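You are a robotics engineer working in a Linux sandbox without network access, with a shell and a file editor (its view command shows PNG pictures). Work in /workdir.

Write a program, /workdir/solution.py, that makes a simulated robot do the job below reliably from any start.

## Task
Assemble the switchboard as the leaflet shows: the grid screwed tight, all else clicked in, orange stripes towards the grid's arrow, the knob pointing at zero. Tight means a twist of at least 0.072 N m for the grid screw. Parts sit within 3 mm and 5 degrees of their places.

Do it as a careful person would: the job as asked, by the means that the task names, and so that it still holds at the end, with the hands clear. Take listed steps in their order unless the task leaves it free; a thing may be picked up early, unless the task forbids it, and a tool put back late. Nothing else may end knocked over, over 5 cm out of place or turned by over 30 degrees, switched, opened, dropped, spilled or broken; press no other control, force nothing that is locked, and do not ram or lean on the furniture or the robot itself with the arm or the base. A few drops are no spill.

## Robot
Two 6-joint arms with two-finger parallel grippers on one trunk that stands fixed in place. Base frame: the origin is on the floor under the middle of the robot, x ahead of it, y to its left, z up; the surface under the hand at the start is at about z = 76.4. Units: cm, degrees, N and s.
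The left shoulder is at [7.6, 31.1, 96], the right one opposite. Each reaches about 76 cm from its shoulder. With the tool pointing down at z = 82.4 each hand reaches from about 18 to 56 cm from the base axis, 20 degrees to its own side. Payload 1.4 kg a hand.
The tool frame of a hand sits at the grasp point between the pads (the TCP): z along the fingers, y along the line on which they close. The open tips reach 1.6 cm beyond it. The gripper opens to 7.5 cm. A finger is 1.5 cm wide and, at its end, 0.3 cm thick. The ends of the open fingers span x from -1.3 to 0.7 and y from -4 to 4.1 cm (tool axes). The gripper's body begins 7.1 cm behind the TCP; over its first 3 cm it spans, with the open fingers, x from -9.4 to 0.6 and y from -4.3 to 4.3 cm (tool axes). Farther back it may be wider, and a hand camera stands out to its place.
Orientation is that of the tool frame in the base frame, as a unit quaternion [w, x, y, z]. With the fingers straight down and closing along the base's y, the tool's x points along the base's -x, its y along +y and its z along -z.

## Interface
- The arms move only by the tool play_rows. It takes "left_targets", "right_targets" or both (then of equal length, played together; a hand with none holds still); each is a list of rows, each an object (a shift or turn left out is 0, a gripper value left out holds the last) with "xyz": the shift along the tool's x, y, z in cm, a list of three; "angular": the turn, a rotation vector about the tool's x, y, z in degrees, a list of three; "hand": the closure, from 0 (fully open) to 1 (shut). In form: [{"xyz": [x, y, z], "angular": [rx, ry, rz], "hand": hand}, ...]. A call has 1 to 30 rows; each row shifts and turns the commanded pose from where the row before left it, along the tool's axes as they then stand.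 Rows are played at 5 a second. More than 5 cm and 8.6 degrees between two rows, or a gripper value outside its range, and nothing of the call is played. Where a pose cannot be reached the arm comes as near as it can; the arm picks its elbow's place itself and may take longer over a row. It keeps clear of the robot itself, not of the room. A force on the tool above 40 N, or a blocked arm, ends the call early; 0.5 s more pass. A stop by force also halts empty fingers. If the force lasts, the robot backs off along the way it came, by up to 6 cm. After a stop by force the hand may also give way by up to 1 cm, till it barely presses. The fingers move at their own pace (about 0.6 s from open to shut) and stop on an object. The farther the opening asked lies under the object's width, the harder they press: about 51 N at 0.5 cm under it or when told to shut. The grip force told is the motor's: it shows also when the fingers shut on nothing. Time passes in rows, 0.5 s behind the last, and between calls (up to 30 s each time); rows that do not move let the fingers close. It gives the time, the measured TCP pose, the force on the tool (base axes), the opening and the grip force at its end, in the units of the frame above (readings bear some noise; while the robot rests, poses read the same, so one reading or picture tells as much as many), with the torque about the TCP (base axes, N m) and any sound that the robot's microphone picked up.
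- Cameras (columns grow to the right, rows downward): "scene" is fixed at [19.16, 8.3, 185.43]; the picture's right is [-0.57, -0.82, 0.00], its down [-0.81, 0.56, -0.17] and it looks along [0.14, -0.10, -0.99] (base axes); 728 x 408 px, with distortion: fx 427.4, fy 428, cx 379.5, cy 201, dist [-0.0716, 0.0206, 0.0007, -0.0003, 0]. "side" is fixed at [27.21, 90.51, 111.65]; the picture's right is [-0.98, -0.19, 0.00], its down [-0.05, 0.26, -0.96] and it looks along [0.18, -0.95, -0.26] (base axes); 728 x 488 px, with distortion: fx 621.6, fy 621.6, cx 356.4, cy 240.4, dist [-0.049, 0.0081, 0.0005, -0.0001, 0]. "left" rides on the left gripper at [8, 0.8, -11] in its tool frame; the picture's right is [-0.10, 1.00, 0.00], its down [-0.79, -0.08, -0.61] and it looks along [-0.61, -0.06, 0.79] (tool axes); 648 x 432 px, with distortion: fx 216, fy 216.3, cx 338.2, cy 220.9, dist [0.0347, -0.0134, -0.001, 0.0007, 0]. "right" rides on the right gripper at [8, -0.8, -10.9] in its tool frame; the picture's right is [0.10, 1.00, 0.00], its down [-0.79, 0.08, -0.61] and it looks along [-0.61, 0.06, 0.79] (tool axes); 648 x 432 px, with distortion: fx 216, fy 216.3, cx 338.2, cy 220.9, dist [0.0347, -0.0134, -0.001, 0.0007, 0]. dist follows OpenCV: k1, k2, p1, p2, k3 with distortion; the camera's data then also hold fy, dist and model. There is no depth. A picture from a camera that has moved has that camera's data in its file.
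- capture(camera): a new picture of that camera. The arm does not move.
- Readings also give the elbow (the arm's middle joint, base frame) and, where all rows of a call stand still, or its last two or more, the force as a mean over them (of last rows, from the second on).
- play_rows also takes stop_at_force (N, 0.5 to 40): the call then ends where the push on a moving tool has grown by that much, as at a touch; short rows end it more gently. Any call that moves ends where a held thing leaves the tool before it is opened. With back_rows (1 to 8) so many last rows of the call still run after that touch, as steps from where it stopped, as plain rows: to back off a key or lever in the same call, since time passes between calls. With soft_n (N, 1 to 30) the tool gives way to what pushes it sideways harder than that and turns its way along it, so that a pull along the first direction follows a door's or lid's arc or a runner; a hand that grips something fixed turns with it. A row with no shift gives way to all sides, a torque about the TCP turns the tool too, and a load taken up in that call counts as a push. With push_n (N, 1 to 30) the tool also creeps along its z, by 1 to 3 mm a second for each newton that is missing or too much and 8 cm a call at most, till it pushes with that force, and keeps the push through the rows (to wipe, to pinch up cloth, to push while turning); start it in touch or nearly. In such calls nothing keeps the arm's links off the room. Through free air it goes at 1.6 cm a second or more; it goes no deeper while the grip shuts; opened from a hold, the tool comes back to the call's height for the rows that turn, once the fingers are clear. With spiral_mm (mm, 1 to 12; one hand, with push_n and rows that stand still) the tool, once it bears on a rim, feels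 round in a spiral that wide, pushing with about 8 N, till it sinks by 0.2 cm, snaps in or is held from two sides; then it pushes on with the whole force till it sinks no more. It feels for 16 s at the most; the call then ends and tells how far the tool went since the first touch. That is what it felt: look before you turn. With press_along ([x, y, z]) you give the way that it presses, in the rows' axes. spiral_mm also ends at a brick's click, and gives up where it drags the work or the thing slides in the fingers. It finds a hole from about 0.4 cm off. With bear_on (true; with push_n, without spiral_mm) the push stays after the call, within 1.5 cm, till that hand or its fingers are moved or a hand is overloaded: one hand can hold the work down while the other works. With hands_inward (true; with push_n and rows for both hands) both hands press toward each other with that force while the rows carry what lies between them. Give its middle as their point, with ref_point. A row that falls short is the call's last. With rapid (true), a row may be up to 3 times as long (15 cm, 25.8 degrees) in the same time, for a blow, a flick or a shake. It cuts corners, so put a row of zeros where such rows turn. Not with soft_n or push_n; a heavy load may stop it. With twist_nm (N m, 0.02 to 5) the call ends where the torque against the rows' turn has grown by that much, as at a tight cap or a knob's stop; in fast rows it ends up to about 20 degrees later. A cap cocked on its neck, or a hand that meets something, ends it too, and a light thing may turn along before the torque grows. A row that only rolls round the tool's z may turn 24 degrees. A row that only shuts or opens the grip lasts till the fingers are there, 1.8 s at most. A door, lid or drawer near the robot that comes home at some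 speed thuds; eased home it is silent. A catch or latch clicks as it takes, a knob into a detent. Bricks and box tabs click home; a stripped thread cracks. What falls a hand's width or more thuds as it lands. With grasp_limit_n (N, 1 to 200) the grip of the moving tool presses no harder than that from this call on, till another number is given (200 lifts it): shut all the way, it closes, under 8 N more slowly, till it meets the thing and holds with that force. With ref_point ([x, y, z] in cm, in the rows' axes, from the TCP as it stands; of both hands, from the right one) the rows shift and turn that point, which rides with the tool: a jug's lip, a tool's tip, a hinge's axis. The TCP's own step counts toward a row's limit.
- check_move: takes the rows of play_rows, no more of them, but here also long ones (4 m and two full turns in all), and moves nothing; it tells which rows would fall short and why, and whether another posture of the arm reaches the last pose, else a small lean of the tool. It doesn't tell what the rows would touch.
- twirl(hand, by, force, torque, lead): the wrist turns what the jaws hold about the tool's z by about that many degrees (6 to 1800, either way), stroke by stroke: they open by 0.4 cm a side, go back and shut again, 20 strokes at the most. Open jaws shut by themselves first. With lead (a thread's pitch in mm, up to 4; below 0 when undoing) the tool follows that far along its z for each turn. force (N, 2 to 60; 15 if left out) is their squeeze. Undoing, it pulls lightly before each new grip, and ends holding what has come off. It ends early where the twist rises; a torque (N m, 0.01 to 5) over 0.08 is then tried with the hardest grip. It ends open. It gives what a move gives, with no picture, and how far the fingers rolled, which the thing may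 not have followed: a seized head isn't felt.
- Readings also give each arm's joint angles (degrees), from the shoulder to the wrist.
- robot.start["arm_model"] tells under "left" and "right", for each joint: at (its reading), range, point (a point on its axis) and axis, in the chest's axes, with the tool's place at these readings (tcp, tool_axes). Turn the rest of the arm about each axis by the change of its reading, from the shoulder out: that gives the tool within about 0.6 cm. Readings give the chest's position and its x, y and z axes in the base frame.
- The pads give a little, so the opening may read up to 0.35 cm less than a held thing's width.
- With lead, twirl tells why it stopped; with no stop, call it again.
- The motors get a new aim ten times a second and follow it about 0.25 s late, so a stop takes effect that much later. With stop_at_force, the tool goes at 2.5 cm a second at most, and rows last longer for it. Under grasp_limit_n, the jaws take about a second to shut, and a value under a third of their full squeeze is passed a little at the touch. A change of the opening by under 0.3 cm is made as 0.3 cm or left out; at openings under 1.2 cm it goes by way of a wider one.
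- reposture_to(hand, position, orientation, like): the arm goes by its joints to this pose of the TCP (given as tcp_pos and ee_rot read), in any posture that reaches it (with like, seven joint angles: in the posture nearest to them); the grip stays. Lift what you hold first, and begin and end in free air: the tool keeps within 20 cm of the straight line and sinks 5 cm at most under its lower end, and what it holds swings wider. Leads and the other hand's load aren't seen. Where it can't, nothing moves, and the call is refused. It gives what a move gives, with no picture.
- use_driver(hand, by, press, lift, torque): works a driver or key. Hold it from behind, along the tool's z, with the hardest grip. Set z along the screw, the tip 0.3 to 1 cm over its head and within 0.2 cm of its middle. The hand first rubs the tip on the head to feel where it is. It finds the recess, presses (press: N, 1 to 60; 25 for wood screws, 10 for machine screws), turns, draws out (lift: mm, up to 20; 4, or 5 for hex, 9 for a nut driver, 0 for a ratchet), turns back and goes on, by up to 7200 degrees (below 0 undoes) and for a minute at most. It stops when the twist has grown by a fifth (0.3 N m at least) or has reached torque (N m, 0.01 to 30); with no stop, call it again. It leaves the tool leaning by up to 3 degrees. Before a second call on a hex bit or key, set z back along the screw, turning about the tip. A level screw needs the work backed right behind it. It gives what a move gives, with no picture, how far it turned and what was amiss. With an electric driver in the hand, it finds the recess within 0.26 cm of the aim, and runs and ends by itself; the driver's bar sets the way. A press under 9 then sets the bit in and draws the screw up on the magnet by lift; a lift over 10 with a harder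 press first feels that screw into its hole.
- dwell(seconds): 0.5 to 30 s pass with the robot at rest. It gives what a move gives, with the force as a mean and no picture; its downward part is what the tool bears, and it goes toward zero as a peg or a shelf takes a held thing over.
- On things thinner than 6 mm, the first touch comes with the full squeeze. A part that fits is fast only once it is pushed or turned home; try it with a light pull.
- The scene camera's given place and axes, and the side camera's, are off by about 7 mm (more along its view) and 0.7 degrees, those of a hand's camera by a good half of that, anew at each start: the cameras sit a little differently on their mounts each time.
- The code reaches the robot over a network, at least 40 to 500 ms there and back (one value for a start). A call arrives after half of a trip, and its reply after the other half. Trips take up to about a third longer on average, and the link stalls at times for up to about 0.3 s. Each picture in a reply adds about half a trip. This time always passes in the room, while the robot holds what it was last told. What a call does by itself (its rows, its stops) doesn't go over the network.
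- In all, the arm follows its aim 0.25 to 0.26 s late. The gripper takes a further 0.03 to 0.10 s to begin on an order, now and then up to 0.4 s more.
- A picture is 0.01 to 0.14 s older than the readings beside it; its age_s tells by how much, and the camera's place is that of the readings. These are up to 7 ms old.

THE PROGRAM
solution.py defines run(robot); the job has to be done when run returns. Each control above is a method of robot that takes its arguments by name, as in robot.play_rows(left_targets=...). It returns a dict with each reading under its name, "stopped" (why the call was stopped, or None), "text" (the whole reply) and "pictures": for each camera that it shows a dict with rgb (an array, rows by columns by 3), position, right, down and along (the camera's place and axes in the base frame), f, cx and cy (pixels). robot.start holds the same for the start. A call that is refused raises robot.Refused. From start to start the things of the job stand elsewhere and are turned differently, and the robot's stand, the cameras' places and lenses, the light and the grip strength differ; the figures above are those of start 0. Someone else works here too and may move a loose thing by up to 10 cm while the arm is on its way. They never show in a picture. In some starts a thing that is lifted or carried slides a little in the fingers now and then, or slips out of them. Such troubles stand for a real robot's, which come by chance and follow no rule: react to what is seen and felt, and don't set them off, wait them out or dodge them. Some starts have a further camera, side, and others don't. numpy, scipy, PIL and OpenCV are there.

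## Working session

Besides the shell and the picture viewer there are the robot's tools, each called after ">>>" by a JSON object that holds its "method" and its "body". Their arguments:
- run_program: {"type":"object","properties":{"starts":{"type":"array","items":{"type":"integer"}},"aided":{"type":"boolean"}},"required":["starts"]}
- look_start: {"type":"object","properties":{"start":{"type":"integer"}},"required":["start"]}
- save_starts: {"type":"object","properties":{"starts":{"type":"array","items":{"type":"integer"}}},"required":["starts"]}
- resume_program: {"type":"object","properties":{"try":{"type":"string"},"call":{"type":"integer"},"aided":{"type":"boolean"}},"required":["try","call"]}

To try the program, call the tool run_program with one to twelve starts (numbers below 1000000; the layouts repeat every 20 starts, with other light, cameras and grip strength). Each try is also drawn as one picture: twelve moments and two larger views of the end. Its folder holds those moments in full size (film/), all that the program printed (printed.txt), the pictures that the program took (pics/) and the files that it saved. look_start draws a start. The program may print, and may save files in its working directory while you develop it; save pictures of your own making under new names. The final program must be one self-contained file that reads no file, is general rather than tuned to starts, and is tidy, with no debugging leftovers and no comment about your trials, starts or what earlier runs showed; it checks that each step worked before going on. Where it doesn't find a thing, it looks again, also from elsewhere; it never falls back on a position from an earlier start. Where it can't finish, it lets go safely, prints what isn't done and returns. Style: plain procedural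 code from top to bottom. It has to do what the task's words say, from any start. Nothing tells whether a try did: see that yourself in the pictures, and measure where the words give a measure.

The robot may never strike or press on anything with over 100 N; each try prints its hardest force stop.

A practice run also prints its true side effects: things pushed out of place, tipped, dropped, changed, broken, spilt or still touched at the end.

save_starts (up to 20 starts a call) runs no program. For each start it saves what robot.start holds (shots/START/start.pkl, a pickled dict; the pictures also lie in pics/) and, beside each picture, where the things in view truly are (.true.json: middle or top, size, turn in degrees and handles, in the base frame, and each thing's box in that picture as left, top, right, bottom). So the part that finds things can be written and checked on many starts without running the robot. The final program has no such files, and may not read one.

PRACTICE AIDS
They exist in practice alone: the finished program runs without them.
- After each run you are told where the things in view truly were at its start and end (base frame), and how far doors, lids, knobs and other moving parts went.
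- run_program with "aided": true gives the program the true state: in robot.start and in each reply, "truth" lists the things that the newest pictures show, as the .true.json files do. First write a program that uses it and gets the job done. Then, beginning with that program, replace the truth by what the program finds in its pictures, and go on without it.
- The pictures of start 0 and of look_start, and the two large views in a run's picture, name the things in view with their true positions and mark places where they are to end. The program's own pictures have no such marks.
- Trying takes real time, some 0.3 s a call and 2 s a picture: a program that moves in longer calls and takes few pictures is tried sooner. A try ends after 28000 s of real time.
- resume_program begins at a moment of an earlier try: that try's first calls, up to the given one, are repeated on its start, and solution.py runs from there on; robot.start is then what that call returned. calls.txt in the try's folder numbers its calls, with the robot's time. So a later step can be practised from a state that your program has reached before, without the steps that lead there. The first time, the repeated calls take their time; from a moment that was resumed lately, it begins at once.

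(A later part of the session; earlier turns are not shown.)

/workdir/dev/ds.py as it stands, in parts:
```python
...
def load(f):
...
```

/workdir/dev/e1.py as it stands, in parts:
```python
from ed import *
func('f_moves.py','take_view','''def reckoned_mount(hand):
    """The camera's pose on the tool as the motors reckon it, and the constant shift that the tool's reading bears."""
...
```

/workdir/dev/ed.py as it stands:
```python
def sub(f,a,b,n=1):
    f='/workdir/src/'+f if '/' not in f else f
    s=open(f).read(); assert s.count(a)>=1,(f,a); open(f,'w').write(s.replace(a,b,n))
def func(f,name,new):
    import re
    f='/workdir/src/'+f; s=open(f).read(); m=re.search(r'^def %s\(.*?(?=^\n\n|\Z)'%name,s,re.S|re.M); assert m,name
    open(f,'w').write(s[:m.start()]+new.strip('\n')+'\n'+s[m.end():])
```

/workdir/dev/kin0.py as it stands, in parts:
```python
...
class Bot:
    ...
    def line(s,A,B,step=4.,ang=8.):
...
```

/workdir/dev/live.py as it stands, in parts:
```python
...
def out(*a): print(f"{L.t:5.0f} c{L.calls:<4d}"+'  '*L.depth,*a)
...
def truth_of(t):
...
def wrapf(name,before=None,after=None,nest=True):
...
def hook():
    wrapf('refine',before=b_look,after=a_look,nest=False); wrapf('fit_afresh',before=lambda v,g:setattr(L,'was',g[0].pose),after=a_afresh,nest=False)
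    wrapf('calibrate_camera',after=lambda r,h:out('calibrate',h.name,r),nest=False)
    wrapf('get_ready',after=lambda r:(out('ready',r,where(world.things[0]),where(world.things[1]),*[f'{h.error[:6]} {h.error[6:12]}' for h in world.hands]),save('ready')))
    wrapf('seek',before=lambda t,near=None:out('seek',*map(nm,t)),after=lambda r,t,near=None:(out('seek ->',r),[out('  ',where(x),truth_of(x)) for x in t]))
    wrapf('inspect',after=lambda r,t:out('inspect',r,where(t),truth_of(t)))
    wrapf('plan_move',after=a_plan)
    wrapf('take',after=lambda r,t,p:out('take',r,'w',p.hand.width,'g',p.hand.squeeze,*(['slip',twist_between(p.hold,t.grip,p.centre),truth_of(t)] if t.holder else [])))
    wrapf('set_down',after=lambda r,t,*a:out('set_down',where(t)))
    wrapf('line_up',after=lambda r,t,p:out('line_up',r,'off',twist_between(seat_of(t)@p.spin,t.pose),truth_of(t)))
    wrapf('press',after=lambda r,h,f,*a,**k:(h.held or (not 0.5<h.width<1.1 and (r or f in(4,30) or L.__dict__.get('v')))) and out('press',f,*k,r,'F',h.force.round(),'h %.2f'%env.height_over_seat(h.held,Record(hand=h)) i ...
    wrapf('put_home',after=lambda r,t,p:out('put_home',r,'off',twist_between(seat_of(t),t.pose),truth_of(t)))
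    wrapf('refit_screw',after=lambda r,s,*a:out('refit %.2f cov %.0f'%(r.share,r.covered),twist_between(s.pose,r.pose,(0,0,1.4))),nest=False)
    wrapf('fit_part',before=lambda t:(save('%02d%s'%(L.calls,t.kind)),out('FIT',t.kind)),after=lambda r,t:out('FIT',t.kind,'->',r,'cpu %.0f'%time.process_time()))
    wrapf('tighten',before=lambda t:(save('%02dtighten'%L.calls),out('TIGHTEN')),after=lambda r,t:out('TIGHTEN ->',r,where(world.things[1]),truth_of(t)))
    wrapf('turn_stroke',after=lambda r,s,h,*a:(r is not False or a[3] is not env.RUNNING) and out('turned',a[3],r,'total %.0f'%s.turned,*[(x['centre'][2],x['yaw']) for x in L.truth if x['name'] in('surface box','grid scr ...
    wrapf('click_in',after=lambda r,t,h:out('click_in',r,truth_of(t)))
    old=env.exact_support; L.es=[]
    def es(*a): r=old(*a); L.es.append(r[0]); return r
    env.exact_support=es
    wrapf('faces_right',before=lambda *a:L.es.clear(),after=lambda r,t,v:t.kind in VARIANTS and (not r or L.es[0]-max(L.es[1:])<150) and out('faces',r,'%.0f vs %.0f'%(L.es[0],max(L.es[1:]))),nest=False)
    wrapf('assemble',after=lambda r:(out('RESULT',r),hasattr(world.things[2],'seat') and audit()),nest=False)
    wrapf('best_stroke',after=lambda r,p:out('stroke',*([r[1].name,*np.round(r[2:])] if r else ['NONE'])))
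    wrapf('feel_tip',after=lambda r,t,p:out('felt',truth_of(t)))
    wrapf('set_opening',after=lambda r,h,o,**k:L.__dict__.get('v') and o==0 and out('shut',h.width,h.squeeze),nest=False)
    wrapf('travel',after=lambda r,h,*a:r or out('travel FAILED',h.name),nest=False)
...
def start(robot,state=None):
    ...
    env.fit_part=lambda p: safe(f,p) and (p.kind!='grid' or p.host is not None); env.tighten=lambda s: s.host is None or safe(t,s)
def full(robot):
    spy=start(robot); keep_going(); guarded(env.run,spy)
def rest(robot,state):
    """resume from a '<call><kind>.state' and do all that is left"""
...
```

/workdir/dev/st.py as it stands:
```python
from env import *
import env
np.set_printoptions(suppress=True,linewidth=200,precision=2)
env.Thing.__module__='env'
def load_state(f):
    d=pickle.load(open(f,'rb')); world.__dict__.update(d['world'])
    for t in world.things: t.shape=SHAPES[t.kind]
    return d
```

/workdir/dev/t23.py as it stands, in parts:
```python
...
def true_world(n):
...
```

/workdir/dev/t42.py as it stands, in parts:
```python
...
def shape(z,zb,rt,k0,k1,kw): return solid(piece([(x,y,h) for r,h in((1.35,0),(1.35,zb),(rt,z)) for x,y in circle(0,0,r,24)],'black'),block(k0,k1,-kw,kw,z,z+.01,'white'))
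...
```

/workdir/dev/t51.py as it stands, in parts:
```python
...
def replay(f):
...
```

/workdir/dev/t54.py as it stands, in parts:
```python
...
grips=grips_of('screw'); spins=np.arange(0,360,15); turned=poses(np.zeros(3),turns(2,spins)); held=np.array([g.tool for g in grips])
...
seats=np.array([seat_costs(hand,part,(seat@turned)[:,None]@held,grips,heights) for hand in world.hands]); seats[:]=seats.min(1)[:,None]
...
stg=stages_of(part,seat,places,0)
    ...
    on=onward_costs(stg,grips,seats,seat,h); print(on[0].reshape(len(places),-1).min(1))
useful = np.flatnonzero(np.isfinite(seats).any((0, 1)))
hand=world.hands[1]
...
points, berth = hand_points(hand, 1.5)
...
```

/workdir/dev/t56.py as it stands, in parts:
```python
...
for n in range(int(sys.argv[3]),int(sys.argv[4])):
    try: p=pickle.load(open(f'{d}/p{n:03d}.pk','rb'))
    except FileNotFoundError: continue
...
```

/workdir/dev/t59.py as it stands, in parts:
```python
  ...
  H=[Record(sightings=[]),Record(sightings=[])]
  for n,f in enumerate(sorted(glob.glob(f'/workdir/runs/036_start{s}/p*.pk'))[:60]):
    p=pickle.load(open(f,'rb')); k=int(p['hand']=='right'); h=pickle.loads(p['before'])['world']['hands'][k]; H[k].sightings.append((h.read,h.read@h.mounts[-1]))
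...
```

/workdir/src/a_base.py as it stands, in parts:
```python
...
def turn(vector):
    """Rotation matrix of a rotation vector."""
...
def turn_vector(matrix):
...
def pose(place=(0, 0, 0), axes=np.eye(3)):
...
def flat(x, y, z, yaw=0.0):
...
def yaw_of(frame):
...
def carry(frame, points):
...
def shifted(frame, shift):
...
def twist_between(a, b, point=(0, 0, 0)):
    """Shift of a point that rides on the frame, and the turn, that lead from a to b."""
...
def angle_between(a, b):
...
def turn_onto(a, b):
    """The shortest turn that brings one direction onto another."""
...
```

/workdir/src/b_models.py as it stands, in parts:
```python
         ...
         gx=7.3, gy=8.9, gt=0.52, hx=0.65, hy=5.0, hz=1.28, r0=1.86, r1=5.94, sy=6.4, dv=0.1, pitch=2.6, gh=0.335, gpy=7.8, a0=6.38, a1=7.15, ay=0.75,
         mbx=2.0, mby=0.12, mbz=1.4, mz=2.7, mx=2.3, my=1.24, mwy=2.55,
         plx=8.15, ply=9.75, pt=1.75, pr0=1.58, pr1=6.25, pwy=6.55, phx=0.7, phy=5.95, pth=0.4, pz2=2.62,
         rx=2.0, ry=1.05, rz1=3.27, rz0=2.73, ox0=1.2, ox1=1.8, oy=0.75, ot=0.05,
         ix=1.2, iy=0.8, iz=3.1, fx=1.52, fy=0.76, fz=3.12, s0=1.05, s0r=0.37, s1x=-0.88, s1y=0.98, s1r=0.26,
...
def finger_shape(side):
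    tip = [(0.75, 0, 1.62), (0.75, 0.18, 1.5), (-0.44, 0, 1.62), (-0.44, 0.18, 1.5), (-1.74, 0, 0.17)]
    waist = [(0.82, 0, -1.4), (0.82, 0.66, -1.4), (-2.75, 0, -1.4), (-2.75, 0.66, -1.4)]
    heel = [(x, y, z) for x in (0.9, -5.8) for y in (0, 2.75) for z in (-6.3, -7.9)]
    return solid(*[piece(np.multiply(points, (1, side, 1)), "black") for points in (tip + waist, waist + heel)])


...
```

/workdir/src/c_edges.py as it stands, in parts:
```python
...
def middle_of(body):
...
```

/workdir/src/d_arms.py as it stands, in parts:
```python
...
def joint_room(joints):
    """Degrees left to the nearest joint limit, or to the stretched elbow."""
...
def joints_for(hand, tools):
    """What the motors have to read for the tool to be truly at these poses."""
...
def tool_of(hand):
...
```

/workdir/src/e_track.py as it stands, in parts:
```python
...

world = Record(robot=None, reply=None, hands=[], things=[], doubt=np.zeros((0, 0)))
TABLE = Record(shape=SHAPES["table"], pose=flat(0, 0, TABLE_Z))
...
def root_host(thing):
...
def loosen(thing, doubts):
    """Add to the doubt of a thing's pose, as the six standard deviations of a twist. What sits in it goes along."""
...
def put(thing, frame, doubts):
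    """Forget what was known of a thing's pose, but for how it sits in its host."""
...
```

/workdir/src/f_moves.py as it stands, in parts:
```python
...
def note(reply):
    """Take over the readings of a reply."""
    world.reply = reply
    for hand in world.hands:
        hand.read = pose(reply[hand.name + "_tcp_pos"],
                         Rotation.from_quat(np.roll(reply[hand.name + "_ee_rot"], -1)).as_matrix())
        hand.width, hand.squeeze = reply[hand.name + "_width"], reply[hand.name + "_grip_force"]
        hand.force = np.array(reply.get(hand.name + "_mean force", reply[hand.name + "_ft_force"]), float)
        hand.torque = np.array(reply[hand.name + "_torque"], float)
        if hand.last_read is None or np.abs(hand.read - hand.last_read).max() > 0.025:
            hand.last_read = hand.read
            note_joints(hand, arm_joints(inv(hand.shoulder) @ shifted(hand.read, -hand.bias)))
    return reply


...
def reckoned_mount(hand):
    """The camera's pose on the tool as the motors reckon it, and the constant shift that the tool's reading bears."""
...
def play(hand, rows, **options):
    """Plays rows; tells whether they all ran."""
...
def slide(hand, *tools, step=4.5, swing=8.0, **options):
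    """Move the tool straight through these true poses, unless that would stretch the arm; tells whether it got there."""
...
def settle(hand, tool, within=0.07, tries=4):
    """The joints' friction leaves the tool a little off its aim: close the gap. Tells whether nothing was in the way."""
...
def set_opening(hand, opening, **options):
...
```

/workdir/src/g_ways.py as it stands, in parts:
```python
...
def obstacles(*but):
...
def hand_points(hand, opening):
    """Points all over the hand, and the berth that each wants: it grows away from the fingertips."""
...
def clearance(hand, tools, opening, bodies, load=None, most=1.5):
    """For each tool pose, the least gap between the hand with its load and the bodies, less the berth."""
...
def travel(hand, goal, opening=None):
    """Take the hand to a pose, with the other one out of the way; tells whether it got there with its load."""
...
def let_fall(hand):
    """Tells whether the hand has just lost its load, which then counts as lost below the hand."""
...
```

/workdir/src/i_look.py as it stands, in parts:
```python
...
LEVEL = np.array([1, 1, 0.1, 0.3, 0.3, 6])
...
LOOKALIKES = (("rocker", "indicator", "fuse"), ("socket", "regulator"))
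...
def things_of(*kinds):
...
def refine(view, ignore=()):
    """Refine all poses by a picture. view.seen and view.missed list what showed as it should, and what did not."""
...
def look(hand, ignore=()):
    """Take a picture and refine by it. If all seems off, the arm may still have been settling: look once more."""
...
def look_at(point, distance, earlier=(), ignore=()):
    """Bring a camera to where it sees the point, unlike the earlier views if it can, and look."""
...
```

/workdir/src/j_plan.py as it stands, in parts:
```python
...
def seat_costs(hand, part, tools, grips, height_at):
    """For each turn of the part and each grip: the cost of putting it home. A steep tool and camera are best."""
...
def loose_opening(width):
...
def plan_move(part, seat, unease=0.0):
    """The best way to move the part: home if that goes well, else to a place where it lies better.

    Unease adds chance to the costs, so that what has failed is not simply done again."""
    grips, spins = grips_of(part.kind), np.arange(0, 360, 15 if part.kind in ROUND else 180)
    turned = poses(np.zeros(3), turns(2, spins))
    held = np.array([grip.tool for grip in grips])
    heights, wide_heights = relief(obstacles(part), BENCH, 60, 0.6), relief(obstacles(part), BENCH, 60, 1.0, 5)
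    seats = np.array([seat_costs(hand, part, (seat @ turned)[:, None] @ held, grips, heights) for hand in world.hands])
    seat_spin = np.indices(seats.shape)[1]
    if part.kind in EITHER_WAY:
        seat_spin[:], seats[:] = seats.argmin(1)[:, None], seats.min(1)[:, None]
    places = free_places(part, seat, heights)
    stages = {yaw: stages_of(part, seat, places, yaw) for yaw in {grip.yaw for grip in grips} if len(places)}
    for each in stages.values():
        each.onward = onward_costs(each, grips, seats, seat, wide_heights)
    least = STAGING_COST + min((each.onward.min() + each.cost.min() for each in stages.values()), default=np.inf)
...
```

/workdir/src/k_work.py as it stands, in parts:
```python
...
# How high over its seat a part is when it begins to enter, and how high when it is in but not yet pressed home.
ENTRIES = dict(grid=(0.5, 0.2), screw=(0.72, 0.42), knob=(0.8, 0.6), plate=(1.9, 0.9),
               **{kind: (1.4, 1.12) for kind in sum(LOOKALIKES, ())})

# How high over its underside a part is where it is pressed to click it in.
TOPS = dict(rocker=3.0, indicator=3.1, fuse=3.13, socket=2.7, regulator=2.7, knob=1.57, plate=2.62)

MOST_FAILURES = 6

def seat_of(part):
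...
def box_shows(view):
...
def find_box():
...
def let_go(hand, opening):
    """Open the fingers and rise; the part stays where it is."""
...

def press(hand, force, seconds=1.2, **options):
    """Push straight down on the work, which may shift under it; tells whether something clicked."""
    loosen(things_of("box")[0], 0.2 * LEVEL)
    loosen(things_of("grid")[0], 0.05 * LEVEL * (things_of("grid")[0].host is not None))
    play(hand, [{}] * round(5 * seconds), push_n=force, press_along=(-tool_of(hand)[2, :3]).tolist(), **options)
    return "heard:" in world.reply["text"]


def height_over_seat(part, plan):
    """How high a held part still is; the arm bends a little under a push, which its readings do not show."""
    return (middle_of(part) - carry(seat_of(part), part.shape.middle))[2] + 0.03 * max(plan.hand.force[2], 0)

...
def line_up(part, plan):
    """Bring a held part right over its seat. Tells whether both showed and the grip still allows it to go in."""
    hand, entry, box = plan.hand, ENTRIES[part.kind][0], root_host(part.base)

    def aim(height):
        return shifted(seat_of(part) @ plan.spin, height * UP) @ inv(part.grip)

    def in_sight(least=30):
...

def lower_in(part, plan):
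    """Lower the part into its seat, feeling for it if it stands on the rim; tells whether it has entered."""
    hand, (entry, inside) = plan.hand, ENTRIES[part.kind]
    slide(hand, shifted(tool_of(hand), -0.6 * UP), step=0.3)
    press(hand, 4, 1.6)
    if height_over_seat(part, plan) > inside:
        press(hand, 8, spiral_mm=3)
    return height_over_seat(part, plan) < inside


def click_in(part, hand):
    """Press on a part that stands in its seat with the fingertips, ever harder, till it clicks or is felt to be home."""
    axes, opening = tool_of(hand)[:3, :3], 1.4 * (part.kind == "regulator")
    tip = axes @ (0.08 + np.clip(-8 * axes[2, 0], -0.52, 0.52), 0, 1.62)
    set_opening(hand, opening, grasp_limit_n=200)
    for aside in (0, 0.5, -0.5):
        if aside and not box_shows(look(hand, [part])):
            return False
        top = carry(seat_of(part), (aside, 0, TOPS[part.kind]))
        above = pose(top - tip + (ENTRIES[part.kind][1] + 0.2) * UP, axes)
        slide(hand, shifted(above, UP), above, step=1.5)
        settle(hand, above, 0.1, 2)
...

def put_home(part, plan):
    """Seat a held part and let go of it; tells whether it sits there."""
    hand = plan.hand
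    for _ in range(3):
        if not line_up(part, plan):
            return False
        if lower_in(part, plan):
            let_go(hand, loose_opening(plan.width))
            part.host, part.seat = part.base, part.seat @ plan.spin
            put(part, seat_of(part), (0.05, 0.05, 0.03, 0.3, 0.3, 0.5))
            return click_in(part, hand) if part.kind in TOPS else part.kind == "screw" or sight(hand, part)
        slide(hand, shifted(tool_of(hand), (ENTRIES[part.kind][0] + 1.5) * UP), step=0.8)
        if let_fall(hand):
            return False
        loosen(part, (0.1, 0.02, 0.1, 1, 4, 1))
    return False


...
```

```bash
cd /workdir
grep -n "fx=\|fair_shares\|0.13 \* np.sqrt" src/*.py | cut -c1-140; for s in 0 1 4 8 9 15; do echo "-- $s"; X="afresh\|\. p" L=200 W=110 ./sec 036 $s plate 1 | grep -E "line_up|press|click_in|plan" | head -14 | sed -E 's/False F/F/; s/line_up (True|False) off \[[^]]*\]/lu \1/; s/cost.*hold/hold/; s/ w1.4.*//' | tr '\n' ';' | cut -c1-700; echo; done
```

```text
src/b_models.py:12:         ix=1.2, iy=0.8, iz=3.1, fx=1.52, fy=0.76, fz=3.12, s0=1.05, s0r=0.37, s1x=-0.88, s1y=0.98, s1r=0.26,
src/e_track.py:206:def fair_shares(marks, found, count):
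src/e_track.py:244:    return fair_shares(marks, found, len(bodies))
src/i_look.py:58:        outcomes.append((overall(shares.values())[1] - 0.13 * np.sqrt(slack), shares, remember()))
-- 0
c981 plan left stage hold 48 w3.2 open 4.8 pad [0.1 1.08] away [0. 0. 3.5] rest [43.16 31.5 7;c1003 plan left HOME hold 12;c1033 lu True TRUE d[-0.02 -0. 0.01] yaw 6 tilt 1;c1035 press 4 F [0. -1. 2.] h 0.24;c1044 press 30 True F [-1. -8. 27.] z 84.25;c1045 press 4 F [-1. -2. 11.] z 84.89;c1046 click_in True TRUE d[0.02 0.06 0.18] yaw 6 tilt 0;

-- 1
c1116 plan right HOME hold 18;c1148 lu True TRUE d[0. -0.04 -0.01] yaw -38 tilt 0;c1150 press 4 F [1. 1. 1.] h 0.61;c1154 press 19 True F [-2. -3. 16.] z 83.68;c1155 press 4 F [-2. -2. 8.] z 83.96;c1157 click_in False TRUE d[0.12 0.07 0.16] yaw -37 tilt 2;

-- 4
c1129 plan right HOME hold 12;c1159 lu True TRUE d[0.06 0.01 0.02] yaw -15 tilt 0;c1161 press 4 F [0. 0. 0.] h 0.61;c1167 press 30 F [-1. -2. 27.] z 84.69;c1176 press 4 F [-1. -2. 15.] z 85.29;c1181 press 30 F [-1. -3. 27.] z 84.64;c1190 press 4 F [-1. -2. 15.] z 85.29;c1195 press 30 F [-1. -2. 27.] z 84.62;c1204 press 4 F [-2. -2. 15.] z 85.28;c1205 click_in False TRUE d[-0.06 0.02 0.54] yaw -15 tilt 0;c1210 plan left HOME hold 12;c1228 lu True TRUE d[0.1 -0.05 -0.04] yaw -15 tilt 0;c1230 press 4 F [-0. -0. 2.] h 0.59;c1236 press 19 True F [-2. -6. 19.] z 84.83;

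-- 8
c1070 plan right HOME hold 0;c1099 lu True TRUE d[0.02 -0.05 0.01] yaw -2 tilt 1;c1101 press 4 F [0. 0. 2.] h 0.83;c1110 press 30 F [-2. 3. 27.] z 84.71;c1119 press 4 F [-2. 1. 13.] z 85.28;c1127 press 30 F [-2. 4. 27.] z 84.72;c1134 press 4 F [-1. 2. 13.] z 85.30;c1142 press 30 F [-2. 3. 28.] z 84.79;c1151 press 4 F [-2. 2. 14.] z 85.29;c1152 click_in False TRUE d[0.39 -0.14 0.55] yaw -2 tilt 0;c1156 plan right HOME hold 6;c1186 lu True TRUE d[0.03 -0.02 0.06] yaw -3 tilt 0;c1188 press 4 F [0. 1. 2.] h 0.88;c1196 press 30 F [-2. 5. 27.] z 84.73;

-- 9
c1046 plan right stage hold 18 w3.2 open 4.8 pad [0.1 1.08] away [0. 0. 3.5] rest [44.8 -16.5;c1067 plan right HOME hold 18;c1084 plan right HOME hold 18;c1114 lu True TRUE d[-0. -0.02 -0.04] yaw 13 tilt 0;c1116 press 4 F [-0. -0. 2.] h 0.59;c1124 press 30 True F [-1. -7. 24.] z 83.97;c1125 press 4 F [0. -2. 14.] z 84.80;c1126 click_in True TRUE d[-0.11 -0.01 0.15] yaw 13 tilt 0;

-- 15
c1318 plan right stage hold 24 w3.2 open 4.8 pad [0.1 1.08] away [0. 0. 3.5] rest [49.14 -28.;c1366 plan right HOME hold 18;c1396 lu False TRUE d[-0. 0.05 -0.02] yaw -2 tilt 0;c1419 plan right HOME hold 18;c1459 plan right HOME hold 12;c1480 lu True TRUE d[0.02 -0.05 0.02] yaw -3 tilt 0;c1482 press 4 F [-0. -0. 2.] h 0.67;c1491 press 30 F [-3. -7. 25.] z 84.67;c1500 press 4 F [-1. -3. 14.] z 85.35;c1508 press 30 F [-3. -9. 27.] z 84.19;c1517 press 4 F [-2. -6. 14.] z 85.17;c1525 press 30 F [-4. -11. 27.] z 84.24;c1534 press 4 F [-2. -6. 14.] z 85.16;c1535 click_in False TRUE d[0.05 0.32 0.38] yaw -3 tilt 2;
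```

```bash
cd /workdir/dev; python - <<'E'
from ed import *
sub('b_models.py','tip = [(0.75, 0, 1.62), (0.75, 0.18, 1.5), (-0.44, 0, 1.62), (-0.44, 0.18, 1.5), (-1.74, 0, 0.17)]',
 'tip = [(0.79, 0, 1.36), (0.6, 0, 1.62), (0.75, 0.18, 1.45), (-0.44, 0, 1.62), (-0.44, 0.18, 1.5), (-1.74, 0, 0.17)]')
sub('b_models.py','mbx=2.0, mby=0.12, mbz=1.4,','mbx=2.05, mby=0.1, mbz=1.43,')
sub('b_models.py','plx=8.15, ply=9.75, pt=1.75, pr0=1.58, pr1=6.25, pwy=6.55, phx=0.7, phy=5.95, pth=0.4,','plx=8.11, ply=9.72, pt=1.7, pr0=1.49, pr1=6.26, pwy=6.6, phx=0.7, phy=5.95, pth=0.43,')
sub('b_models.py','ry=1.05, rz1=3.27, rz0=2.73','ry=1.1, rz1=3.27, rz0=2.7')
sub('b_models.py','ix=1.2, iy=0.8, iz=3.1','ix=1.2, iy=0.76, iz=3.07')
E
python - <<'E'
import re
s=open('t54.py').read()
s=s[:s.index('useful =')]+'''
useful = np.flatnonzero(np.isfinite(seats).any((0, 1))); hand=world.hands[1]
tools = stg.rest[:, None] @ np.array([grips[g].tool for g in useful]); points, berth = hand_points(hand, 1.5)
for k in (0,1):
  low=(tools[k][:,2]@np.c_[points,np.ones(len(points))].T-berth)
  for i,g in enumerate(useful):
    if tools[k,i,2,2]<-.5 and low[i].min()-stg.floor[0]>-.08: print(round(np.degrees(np.arcsin(-held[g,2,0]))), carry(inv(held[g]),grips[g].centre)[[0,2]], 'tilt %.0f'%angle_between(tools[k,i,:3,2],-UP),'low %.2f'%(low[i].min()-stg.floor[0]),points[low[i].argmin()],'%.1f'%seats[1,0,g])
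'''
open('t54.py','w').write(s)
E
python t54.py | tail -n +10 | cut -c1-100; grep -h -o "heard: [a-z, ]*" ../runs/0*/log.txt | sort | uniq -c; grep -h -E "press|click_in" ../runs/03[02]_start3/log.txt | tail -5 | sed -E 's/ +/ /g' | cut -c1-100
```

```text
[13.41 13.5  14.06 14.04 14.25 13.47 14.76 12.83]
[13.41 13.5  14.06 14.04 14.25 13.47 14.76 12.83]
[13.41 13.5  14.06 14.04 14.25 13.47 14.76 12.83]
48 [0.15 1.35] tilt 30 low -0.06 [-0.44  0.75  1.62] 5.6
52 [0.15 1.35] tilt 26 low -0.04 [-0.44  0.75  1.62] 6.8
-44 [0.15 1.35] tilt 34 low -0.02 [0.6  0.75 1.62] 2.8
-40 [0.15 1.35] tilt 38 low -0.03 [0.6  0.75 1.62] 2.0
-36 [0.15 1.35] tilt 42 low -0.05 [0.6  0.75 1.62] 1.4
-32 [0.15 1.35] tilt 46 low -0.05 [0.6  0.75 1.62] 0.9
     10 heard: snap
      1 heard: thud 
      1 heard: thud, thud
 1815 c1002 press 8 False F [0. 0. 6.] z 85.03
 1818 c1003 press 19 False F [-0. 1. 17.] z 84.82
 1820 c1004 press 30 True F [-2. 1. 27.] z 84.34
 1822 c1005 press 4 False F [-2. -0. 12.] z 84.89
 1824 c1006 click_in True TRUE d[-0.07 -0.02 0.16] yaw 1 tilt 0
```

```bash
cd /workdir/dev; python - <<'E'
from ed import *
sub('j_plan.py','''    seats = np.array([seat_costs(hand, part, (seat @ turned)[:, None] @ held, grips, heights) for hand in world.hands])
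''','''    releases = shifted(seat, 0.3 * UP * (part.kind == "screw")) @ turned
    seats = np.array([seat_costs(hand, part, releases[:, None] @ held, grips, heights) for hand in world.hands])
''')
E
cat t23.py | head -40
```

```text
# planner check on true layouts (kinematic)
from fake import *
SEATS=dict(rocker=[(3.9,y) for y in(5.2,2.6,0,-2.6)],fuse=[(-3.9,0)],indicator=[(3.9,-5.2)],socket=[(-3.9,3.9)],regulator=[(-3.9,-3.9)])
def true_world(n):
    fresh(n); B=truth_bodies(start_truth(n)); B.sort(key=lambda b:b.kind!='board'); T=start_truth(n)
    for b in B:
        fr=b.pose
        if b.kind=='screw' and b.tilt>5:
            t=min((t for t in T if t['name']=='grid screw'),key=lambda t:norm(middle_of(b)-t['centre'])); az=AZ.get((n,t['tilt'],t['yaw']),t['yaw']+127)
            R=turn((0,0,az))@turn((0,b.tilt,0)); fr=pose(middle_of(b)-R@b.shape.middle,R)
        add_thing(b.kind,fr,np.ones(6)*.1)
    add_thing('driver',world.things[0].pose@flat(7.5,0,0),np.ones(6)*.1)
    for t in world.things[1:]:
        low=carry(t.pose,t.shape.corners)[:,2].min()
        if low<TABLE_Z: t.pose=shifted(t.pose,(0,0,TABLE_Z-low))
AZ={(5,78,-9):118,(10,78,37):268,(15,78,55):288,(15,78,-89):39,(16,78,64):296,(16,78,-132):-5,(19,78,-49):185,(8,113,79):212,(9,30,-45):125,(10,108,-1):206}
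if __name__=='__main__':
  for n in map(int,sys.argv[1:]):
    true_world(n); box,grid=the('box')[0],the('grid')[0]; G=box.pose@flat(0,0,3.1); t0=time.time(); out=[]
    jobs=[(grid,G)]+[(s,G@flat(0,y,.1)) for s,y in zip(the('screw'),(7.8,-7.8))]
    for k in SEATS: jobs+=[(t,G@flat(x,y,-.88)) for t,(x,y) in zip(the(k),SEATS[k])]
    jobs+=[(the('knob')[0],G@flat(-3.9,-3.9,1.95)),(the('plate')[0],G@flat(0,0,-.07))]
    for part,seat in jobs:
        o=part.kind[:3]
        for k in range(4):
            p=plan_move(part,seat)
            if p is None: o+=' !!NONE'; break
            tl=angle_between((part.pose@p.grip)[:3,2],-UP)
            if p.home: o+=f" {p.hand.name[0]}{tl:.0f}>H{angle_between((seat@p.spin@p.grip)[:3,2],-UP):.0f}:{p.cost:.1f}"; break
            o+=f" {p.hand.name[0]}{tl:.0f}>({p.rest[0,3]:.0f},{p.rest[1,3]:.0f})t{angle_between(p.rest[:3,2],UP):.0f}"; part.pose=p.rest
        else: o+=' !!LOOP'
        part.pose=seat; out.append(o)
    print(n,f'{time.time()-t0:.0f}s',*out,sep='|')
```

```bash
cd /workdir/dev; cat > t64.py <<'E'
# screw planner check; upright screws are also tried as lying on the board
from t23 import *
import multiprocessing as mp
def job(n):
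    true_world(n); box,grid=the('box')[0],the('grid')[0]; G=box.pose@flat(0,0,3.1); grid.pose=G; out=[]
    for part,y in zip(the('screw'),(7.8,-7.8)):
        seat=G@flat(0,y,-.2); o=''
        if part.pose[2,2]>.99 and y<0:
            R=turn((0,0,37*n))@turn((0,78,0)); part.pose=pose(np.r_[box.pose[:2,3]+(9.5,-11),77.6]-R@part.shape.middle,R); o='*'
        for k in range(4):
            p=plan_move(part,seat)
            if p is None: o+=' !!NONE'; break
            tl=angle_between((part.pose@p.grip)[:3,2],-UP)
            if p.home: o+=f" {p.hand.name[0]}{tl:.0f}>H{angle_between((seat@p.spin@p.grip)[:3,2],-UP):.0f}@{carry(p.hold,p.centre)[0]:.1f}"; break
            o+=f" {p.hand.name[0]}{tl:.0f}>"; part.pose=p.rest
        else: o+=' !!LOOP'
        part.pose=seat; out.append(o)
    return f'{n}'+'|'.join(out)
if __name__=='__main__': print(*mp.Pool(2).map(job,range(20)),sep=' ; ')
E
time python t64.py
```

```text
0 l36>H36@-0.3|* r26> l42>H36@0.5 ; 1 l46> r46>H32@0.4|* r14> l42>H36@0.5 ; 2 r24>H24@0.1|* r10> r46>H32@0.4 ; 3 r24>H24@0.1| r40> l46>H32@0.4 ; 4 l20>H20@0.1|* r10> r46>H32@0.4 ; 5 r10> l46>H32@0.4|* r10> r42>H36@0.5 ; 6 r38> l46>H32@0.4| r40> l46>H32@0.4 ; 7 l28>H28@0.1|* r42>H36@0.5 ; 8 r40> l34>H44@0.5| r37> r42>H36@0.5 ; 9 r46> l46>H32@0.4|* r14> r2> r46>H32@0.4 ; 10 r36> r46>H32@0.4| r38> r42>H36@0.5 ; 11 l20>H20@0.1| r34> r46>H32@0.4 ; 12 l49> r38>H40@0.5|* r2> l34>H44@0.5 ; 13 r36>H36@0.1|* r22> r46>H32@0.4 ; 14 r24>H24@0.1|* r10> l42>H36@0.5 ; 15 r46> r46>H32@0.4| r42> r46>H32@0.4 ; 16 r10> l46>H32@0.4| r14> l46>H32@0.4 ; 17 r20>H20@0.1|* r42>H36@0.5 ; 18 r16>H16@0.1|* r10> r46>H32@0.4 ; 19 l36> l46>H32@0.4| r46>H32@0.5
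real	1m58.712s
user	3m27.870s
sys	0m11.937s
```

```bash
cd /workdir; ./fn travel park let_fall turn_onto twist_between nudged; python dev/ins.py 036 19 | grep -E " (kno|soc|reg|ind|fus) " | awk '{print $3,$5,$7,$8,$9,$10,$11}' | sort | tr '\n' ';' | sed 's/  */ /g' | cut -c1-1500
```

```text
def travel(hand, goal, opening=None):
    """Take the hand to a pose, with the other one out of the way; tells whether it got there with its load."""
    if hand.parked:
        hand.parked = False
        for other in world.hands:
            if other is not hand and not other.parked:
                park(other)
    for _ in range(3):
        done = play(hand, route(hand, goal, opening))
        if let_fall(hand):
            return False
        if done and norm(tool_of(hand)[:3, 3] - goal[:3, 3]) < 1.5:
            return True
    return False

def park(hand):
    """Out of the other hand's way, and out of the scene camera's."""
    side = np.sign(hand.shoulder[1, 3])
    hand.parked = False
    travel(hand, pointing((26, 37 * side, 99), 15 * side, 10))
    hand.parked = True

def let_fall(hand):
    """Tells whether the hand has just lost its load, which then counts as lost below the hand."""
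    part = hand.held
    if part is None or hand.width > 0.5 * hand.held_width:
        return False
    set_holder(part, None)
    part.pose, part.lost = shifted(part.pose, (BOARD_Z + 1 - middle_of(part)[2]) * UP), True
    return True

def turn_onto(a, b):
    """The shortest turn that brings one direction onto another."""
    return turn(unit(np.cross(a, b)) * angle_between(a, b))

def twist_between(a, b, point=(0, 0, 0)):
    """Shift of a point that rides on the frame, and the turn, that lead from a to b."""
    return np.r_[carry(b, point) - carry(a, point), turn_vector(b[:3, :3] @ a[:3, :3].T)]

def nudged(frame, twist, pivot=None):
    """The frame shifted by twist[:3] and turned by twist[3:] about the pivot, both in outer axes."""
    pivot = frame[:3, 3] if pivot is None else pivot
    spin = turn(twist[3:])
    return pose(pivot + twist[:3] + spin @ (frame[:3, 3] - pivot), spin @ frame[:3, :3])

fus e0,0,-0.1 h1.15 S0.58 x x x;fus e0,0,0 h0.97 !19 OK ;fus e0,0.3,0.4 h0.53 !30 OK ;fus e0,0.4,0.6 h0.65 x x x FAIL;fus e0,0.4,0.6 h0.69 x x x FAIL;fus e0.1,0,-0.2 h1.18 S0.62 x OK ;ind e0,0,0.1 h0.94 !19 OK ;ind e0,0.1,0 h1.01 x !30 OK ;ind e0,0.1,0.1 h1.28 S0.66 !19 OK ;ind e0,0.1,0.2 h1.25 S1.29 FAIL 0.19 t3;ind e0,0.2,0.1 h1.27 S0.55 !30 OK ;ind e0.1,0.1,0.1 h0.95 !19 OK ;kno e0,-0.1,0 h0.18 x OK ;kno e0,-0.1,0 h0.24 !19 OK ;kno e0,0,0 h0.21 !30 OK ;kno e0,0,0.1 h0.05 !19 OK ;kno e0,0,0.1 h0.08 !30 OK ;kno e0,0,0.1 h0.66 S0.25 !30 OK ;reg e-0.1,-0.1,0 h0.14 !19 OK ;reg e-0.1,-0.1,0.1 h1.44 S1.52 FAIL 0.01 t0;reg e0,-0.1,0.1 h0.07 !30 OK ;reg e0,-0.1,0.2 h0.04 !30 OK ;reg e0,-2.2,0.2 h1.29 S1.39 FAIL 0.18 t2;reg e0,0,0 h1.46 S1.45 FAIL 0.07 t0;reg e0,0,0.1 h1.47 S1.58 FAIL -0.05 t0;reg e0.1,0,0 h1.37 S0.29 !19 OK ;reg e0.1,0,0.1 h0.03 !30 OK ;soc e-0.1,-0.1,0 h1.52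 S1.51 FAIL 0. t2;soc e-0.1,-0.1,0.1 h0.13 !30 OK ;soc e0,0,0 h0.23 !30 OK ;soc e0,0,0.1 h0.06 !19 OK ;soc e0,0,0.2 h-0.03 !19 OK ;soc e0.1,0,0.1 h0.09 !19 OK ;soc e0.1,0,0.1 h0.12 !30 OK ;
```

```bash
cd /workdir/dev; cat > e2.py <<'E'
from ed import *
K='k_work.py'
sub(K,'''ENTRIES = dict(grid=(0.5, 0.2), screw=(0.72, 0.42), knob=(0.8, 0.6), plate=(1.9, 0.9),
               **{kind: (1.4, 1.12) for kind in sum(LOOKALIKES, ())})''','''ENTRIES = dict(grid=(0.5, 0.2), screw=(0.72, 0.42), knob=(0.8, 0.45), plate=(1.9, 0.42),
               **{kind: (1.4, 1.08) for kind in sum(LOOKALIKES, ())})''')
sub(K,'knob=1.57, plate=2.62)','knob=1.57, plate=2.8)')
sub(K,'MOST_FAILURES = 6','''# Where a part is tried, one after the other, along the hand's x and y from its seat.
TAPS = 0.13 * np.array([(0, 0, 0), (1, 0, 0), (-1, 0, 0), (0, 1, 0), (0, -1, 0), (0, 0, 0)])

MOST_FAILURES = 6''')
func(K,'press','''def press(hand, force, seconds=1.2, **options):
    """Push straight down on the work, which may shift under it."""
    loosen(things_of("box")[0], 0.2 * LEVEL)
    loosen(things_of("grid")[0], 0.05 * LEVEL * (things_of("grid")[0].host is not None))
    play(hand, [{}] * round(5 * seconds), push_n=force, press_along=(-tool_of(hand)[2, :3]).tolist(), **options)


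def over_seat(part, plan, height):
    """The tool pose that holds a part so high over its seat."""
    return shifted(seat_of(part) @ plan.spin, height * UP) @ inv(part.grip)
''')
sub(K,'''    hand, entry, box = plan.hand, ENTRIES[part.kind][0], root_host(part.base)

    def aim(height):
        return shifted(seat_of(part) @ plan.spin, height * UP) @ inv(part.grip)
''','''    hand, entry, box = plan.hand, ENTRIES[part.kind][0], root_host(part.base)
    aim = functools.partial(over_seat, part, plan)
''')
func(K,'lower_in','''def lower_in(part, plan):
    """Lower a part lightly into its seat. Where it stands on the rim, lift it and try a little to each side,
    since sliding it would drag the box along. Tells whether it has entered."""
    hand, (entry, inside) = plan.hand, ENTRIES[part.kind]
    for tap in TAPS:
        above = over_seat(part, plan, entry + 0.3 if part.kind != "plate" else 1.1)
        above = shifted(above, turn((0, 0, yaw_of(above))) @ tap)
        if not settle(hand, above, 0.05, 3) or let_fall(hand):
            return False
        slide(hand, shifted(above, -0.45 * UP), step=0.25)
        press(hand, 4, 1.6)
        height = height_over_seat(part, plan)
        if height < inside:
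            return True
        inside = max(inside, min(height, entry + 0.3) - 0.3)
        slide(hand, shifted(tool_of(hand), 0.5 * UP))
    if part.kind == "screw":
        press(hand, 4, 1.6)
        press(hand, 8, spiral_mm=4)
    return part.kind == "screw" and height_over_seat(part, plan) < inside
''')
func(K,'click_in','''def pressing_pose(hand, place):
    """A tool pose that has the fingertips on the place, as near upright as the arm can be there."""
    axes = tool_of(hand)[:3, :3]
    for share in (1, 0.75, 0.5, 0.25, 0):
        upright = turn(share * turn_vector(turn_onto(-axes[:, 2], UP))) @ axes
        tool = pose(place - upright @ (0.08 + np.clip(-8 * upright[2, 0], -0.52, 0.52), 0, 1.62), upright)
        tools = np.array([shifted(tool, 0.5 * UP), shifted(tool, 3.5 * UP)])
        if (joint_room(joints_for(hand, tools)) > 5).all() and (clearance(hand, tools, 1.4, obstacles()) > 0.1).all():
            break
    return tool


def click_in(part, hand):
    """Press with the fingertips on a part that stands in its seat, ever harder; tells whether it has clicked."""
    clicks, along = world.clicks, {"knob": (0.4, 0, 0), "plate": (0, 3.5, 0), "regulator": (0.8, 0, 0)}.get(part.kind, (1.1, 0, 0))
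    set_opening(hand, 1.4 * (part.kind == "regulator"), grasp_limit_n=200)
    for side in (0, 1, -1):
        if side and not box_shows(look(hand, [part])):
            return False
        top = carry(seat_of(part), side * np.array(along) + TOPS[part.kind] * UP)
        above = shifted(pressing_pose(hand, top), (max(ENTRIES[part.kind][1], 0.8) + 0.2) * UP)
        slide(hand, shifted(above, UP), above, step=1.5)
        settle(hand, above, 0.1, 2)
        for force in (8, 19, 30):
            if world.clicks == clicks:
                press(hand, force, 1.6)
        for _ in range(8):
            if world.clicks == clicks and hand.force[2] < 36:
                play(hand, [dict(xyz=(-0.1 * above[2, :3]).tolist())] + [{}] * 2)
        press(hand, 4)
        slide(hand, shifted(tool_of(hand), 1.2 * UP), shifted(tool_of(hand), 3 * UP), step=1.2)
        if world.clicks > clicks:
            return True
    return False


def off_seat(part):
    """Look from two sides how a part lies that was let go in its seat: its distance from there, and its turn."""
    put(part, seat_of(part), (0.3, 0.3, 0.3, 3, 3, 1.5))
    views = []
    for _ in range(2):
        views.append(look_at(middle_of(part), 15 + part.shape.radius, views))
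    miss = twist_between(seat_of(part), part.pose, part.shape.middle)
    return (norm(miss[:3]), norm(miss[3:])) if all(part not in view.missed for view in views) else (np.inf, np.inf)


def make_fast(part, plan, clicks):
    """Let go of a part that has entered its seat, and press it home if it is of a kind that clicks. One that has
    wedged is squeezed straight and pressed again; pulling it out would lift the box. Tells whether it is home."""
    hand, grip, opening = plan.hand, plan.spin @ inv(part.grip), loose_opening(plan.width)
    let_go(hand, opening)
    part.host, part.seat, grip = part.base, part.seat @ plan.spin, inv(plan.spin) @ grip
    put(part, seat_of(part), SEATED)
    if part.kind == "screw":
        return True
    for _ in range(3):
        if part.kind in TOPS and (world.clicks > clicks or click_in(part, hand)):
            break
        distance, angle = off_seat(part)
        if part.kind == "grid" and distance < 0.25 and angle < 1.6:
            break
        if part.kind == "grid" or distance > 1.2 or angle > 15 or not box_shows(look(hand)):
            return False
        tool = shifted(seat_of(part), max(middle_of(part)[2] - carry(seat_of(part), part.shape.middle)[2], 0) * UP) @ grip
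        if not (travel(hand, shifted(tool, 3 * UP), opening + 0.5) and slide(hand, tool, step=0.7) and settle(hand, tool)):
            return False
        set_opening(hand, 0, grasp_limit_n=200)
        press(hand, 10, 1.6)
        let_go(hand, opening)
    else:
        return False
    put(part, seat_of(part), SEATED)
    return True
''')
func(K,'put_home','''def put_home(part, plan):
    """Seat a held part and let go of it; tells whether it sits there."""
    hand, box, clicks = plan.hand, root_host(part.base), world.clicks
    for _ in range(3):
        if box.lost and not find_box():
            return False
        if line_up(part, plan):
            if lower_in(part, plan):
                return make_fast(part, plan, clicks)
            slide(hand, shifted(tool_of(hand), 2 * UP), step=0.8)
        elif not box.lost:
            return False
        if let_fall(hand) or hand.held is None:
            return False
        loosen(part, (0.1, 0.02, 0.1, 1, 4, 1))
    return False
''')
sub(K,'''    hand, grip, opening = plan.hand, plan.spin @ inv(part.grip), loose_opening(plan.width)
    let_go(hand, opening)
    part.host, part.seat, grip = part.base, part.seat @ plan.spin, inv(plan.spin) @ grip
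''','''    hand, grip, opening = plan.hand, inv(part.grip), loose_opening(plan.width)
    let_go(hand, opening)
    part.host, part.seat = part.base, part.seat @ plan.spin
''')
sub('i_look.py','SLIP = ','SEATED = np.array([0.05, 0.05, 0.03, 0.3, 0.3, 0.5])\nSLIP = ')
sub('e_track.py','things=[], doubt','things=[], clicks=0, doubt')
sub('f_moves.py','''    world.reply = reply
''','''    world.reply = reply
    world.clicks += any(line.startswith("heard:") and ("snap" in line or "click" in line) for line in reply["text"].split("\\n"))
''')
L='/workdir/dev/live.py'
sub(L,"(r or f in(4,30) or L.__dict__.get('v')))) and out('press',f,*k,r,","('heard' in world.reply['text'] or f==30 or L.__dict__.get('v')))) and out('press',f,*k,'heard' in world.reply['text'],")
sub(L,"    wrapf('click_in'","    wrapf('off_seat',after=lambda r,t:out('off_seat %.2f %.1f'%r,truth_of(t)))\n    wrapf('click_in'")
sub(L,"def full(robot):\n    spy=start(robot);","def full(robot,tight=True):\n    spy=start(robot)\n    if not tight: env.tighten=lambda s:True\n   ")
E
python e2.py; cat > t65.py <<'E'
# off_seat on logged pictures after the grid went in
from t51 import *
for s,ns in (('19',(32,33,35)),('0',None),('1',None),('4',None),('8',None),('9',None),('15',None)):
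    d=f'/workdir/runs/036_start{s}'
    if ns is None:
        n0=pickle.load(open(sorted(glob.glob(d+'/*screw.state'),key=lambda f:int(f.split('/')[-1][:-11]))[0],'rb'))['pics']; ns=(n0,)
    for n in ns:
        v=replay(f'{d}/p{n:03d}.pk'); b,g=world.things[1:3]; seat=lambda:b.pose@flat(0,0,3.1)
        put(g,seat(),(0.3,0.3,0.3,3,3,1.5)); refine(v); print(s,n,twist_between(seat(),g.pose,g.shape.middle),'%d %.2f'%v.shares[g],'%d %.2f'%v.shares[b])
E
python t65.py; tail -12 live.py | head -4; cd ..
```

```text
19 32 [ 0.48 -0.1   0.05  0.18 -3.59 -0.04] 467 0.72 262 0.92
19 33 [-0.06 -0.   -0.04 -0.2  -3.44 -0.23] 256 0.59 130 0.36
19 35 [-0.12 -0.12 -0.1   0.13 -3.58  0.06] 339 0.74 194 0.25
0 37 [ 0.05  0.09  0.03  0.23 -0.06  0.05] 474 0.83 270 0.98
1 35 [-0.07  0.04  0.06  0.4  -0.07 -0.21] 359 0.82 234 0.98
4 33 [-0.05 -0.08  0.02  0.21  0.41 -0.16] 447 0.64 266 0.98
8 34 [-0.11  0.02 -0.02  0.11 -0.1  -0.02] 315 0.71 296 0.66
9 38 [-0.01  0.1   0.07  0.73 -0.06 -0.04] 508 0.70 274 0.99
15 32 [-0.07  0.   -0.01  0.3   0.3  -0.02] 348 0.70 341 0.76
    keep_going(); guarded(env.run,spy)
def rest(robot,state):
    """resume from a '<call><kind>.state' and do all that is left"""
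    spy=start(robot,state); keep_going()
```

```bash
cd /workdir; python - <<'E'
import sys; sys.path.insert(0,'dev')
from ed import *
sub('k_work.py','''    else:
        return False
    put(part, seat_of(part), SEATED)
    return True
''','''    else:
        world.undone.append("the %s stands in its seat but was not heard to click" % part.kind)
    put(part, seat_of(part), SEATED)
    return True
''')
sub('e_track.py','clicks=0,','clicks=0, undone=[],')
E
X="afresh\|\. p\|press\|faces" L=22 W=120 ./sec 036 15 indicator 1 | sed -E 's/ off \[[^]]*\]//; s/ away.*rest/ rest/'; echo; X="afresh\|press" L=12 W=120 ./sec 036 9 plate 1 | tail -n +5;  echo; X="afresh\|press" L=22 W=120 ./sec 036 15 plate 1 | tail -n +13
```

```text
c792 FIT indicator
c796 inspect True indicator[39.0, -43.2, 78.6] yaw 89 tilt 91 TRUE d[-0.01 -0.33 -0.06] yaw -91 tilt 90
c796 plan right stage cost 6.5 tilt 19 hold 72 w4.6 open 6.2 pad [0.52 1.42] rest [31.61 -3. 76.4] 0
c807 take True w 4.52 g 55.9 slip [-0.06 0. -0.14 0.05 -0.08 -0.37] TRUE d[-0.07 -0.07 -0.06] yaw -48 tilt 90
c813 set_down indicator[31.6, -3.0, 77.9] yaw -179 tilt 0
c817 inspect True indicator[31.6, -3.6, 77.9] yaw -178 tilt 5 TRUE d[0.01 -0.2 0.14] yaw 1 tilt 0
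c817 plan right HOME cost 0.8 tilt 7 hold 12 w4.6 open 6.2 pad [-0.3 1.08] away [0. 0. 3.5]
c828 take True w 4.55 g 56.2 slip [0.04 0.02 0.08 0.3 -0.45 0.02] TRUE d[0.07 -0.12 0.3] yaw 1 tilt 0
c829 said: heard: thud | stopped in row 10 (right hand): the held thing left the tool
c829 travel FAILED right
c829 line_up False TRUE d[-1.88 13.48 0.7] yaw -2 tilt 87
c829 put_home False TRUE d[-1.88 13.48 0.7] yaw -2 tilt 87
c829 seek indicator
c848 seek -> True
c848 indicator[26.4, -17.7, 79.0] yaw -93 tilt 75 TRUE d[7.29 25.38 -0.15] yaw -3 tilt 76
c852 inspect False indicator[26.4, -17.7, 79.0] yaw -93 tilt 75 TRUE d[7.28 25.38 -0.15] yaw -3 tilt 76
c856 inspect False indicator[26.4, -17.7, 79.0] yaw -93 tilt 75 TRUE d[7.27 25.37 -0.15] yaw -3 tilt 76
c856 seek indicator
c883 seek -> True
c883 indicator[27.0, -41.8, 78.1] yaw -55 tilt 169 TRUE d[6.75 49.45 0.7] yaw -3 tilt 76
c887 inspect False indicator[27.0, -41.8, 78.1] yaw -55 tilt 169 TRUE d[6.75 49.44 0.7] yaw -3 tilt 76
c887 FIT indicator -> False cpu 215

c1063 set_down plate[44.8, -16.5, 78.6] yaw 12 tilt 0
c1067 inspect True plate[44.8, -16.5, 78.7] yaw 12 tilt 0 TRUE d[0.14 -0.04 0.09] yaw 12 tilt 0
c1067 plan right HOME cost 1.2 tilt 18 hold 18 w1.4 open 3.0 pad [0.15 1.35] away [0. 0. 3.5]
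c1080 take False w 2.98 g 0.0
c1084 inspect True plate[44.6, -16.6, 78.7] yaw 12 tilt 0 TRUE d[0.14 -0.05 0.1] yaw 13 tilt 0
c1084 plan right HOME cost 1.2 tilt 18 hold 18 w1.4 open 3.0 pad [0.15 1.35] away [0. 0. 3.5]
c1096 take True w 1.51 g 54.7 slip [0.19 0.02 0.14 0.44 -0.56 0.01] TRUE d[0.22 -0.07 0.03] yaw 13 tilt 1
c1114 line_up True off [0.01 -0.18 2.39 -0.02 -0.11 -0.12] TRUE d[-0. -0.02 -0.04] yaw 13 tilt 0

c1350 . p315 l fus:48/0.4 
c1356 . p317 r ind:67/0.0 MISSED indicator 
c1358 . p318 r ind:67/0.0 MISSED indicator 
c1360 . p319 r ind:65/0.0 MISSED indicator ALL OFF
c1362 . p320 r ind:65/0.0 MISSED indicator ALL OFF
c1362 seek -> True
c1362 plate[49.1, -28.7, 78.7] yaw -3 tilt 0 TRUE d[0.06 -0. 0.01] yaw -3 tilt 0
c1364 . p321 r ind:70/0.0 MISSED indicator 
c1366 . p322 r ind:54/0.0 MISSED indicator 
c1366 inspect True plate[49.1, -28.7, 78.7] yaw -3 tilt 0 TRUE d[0.05 0.04 0.01] yaw -3 tilt 0
```

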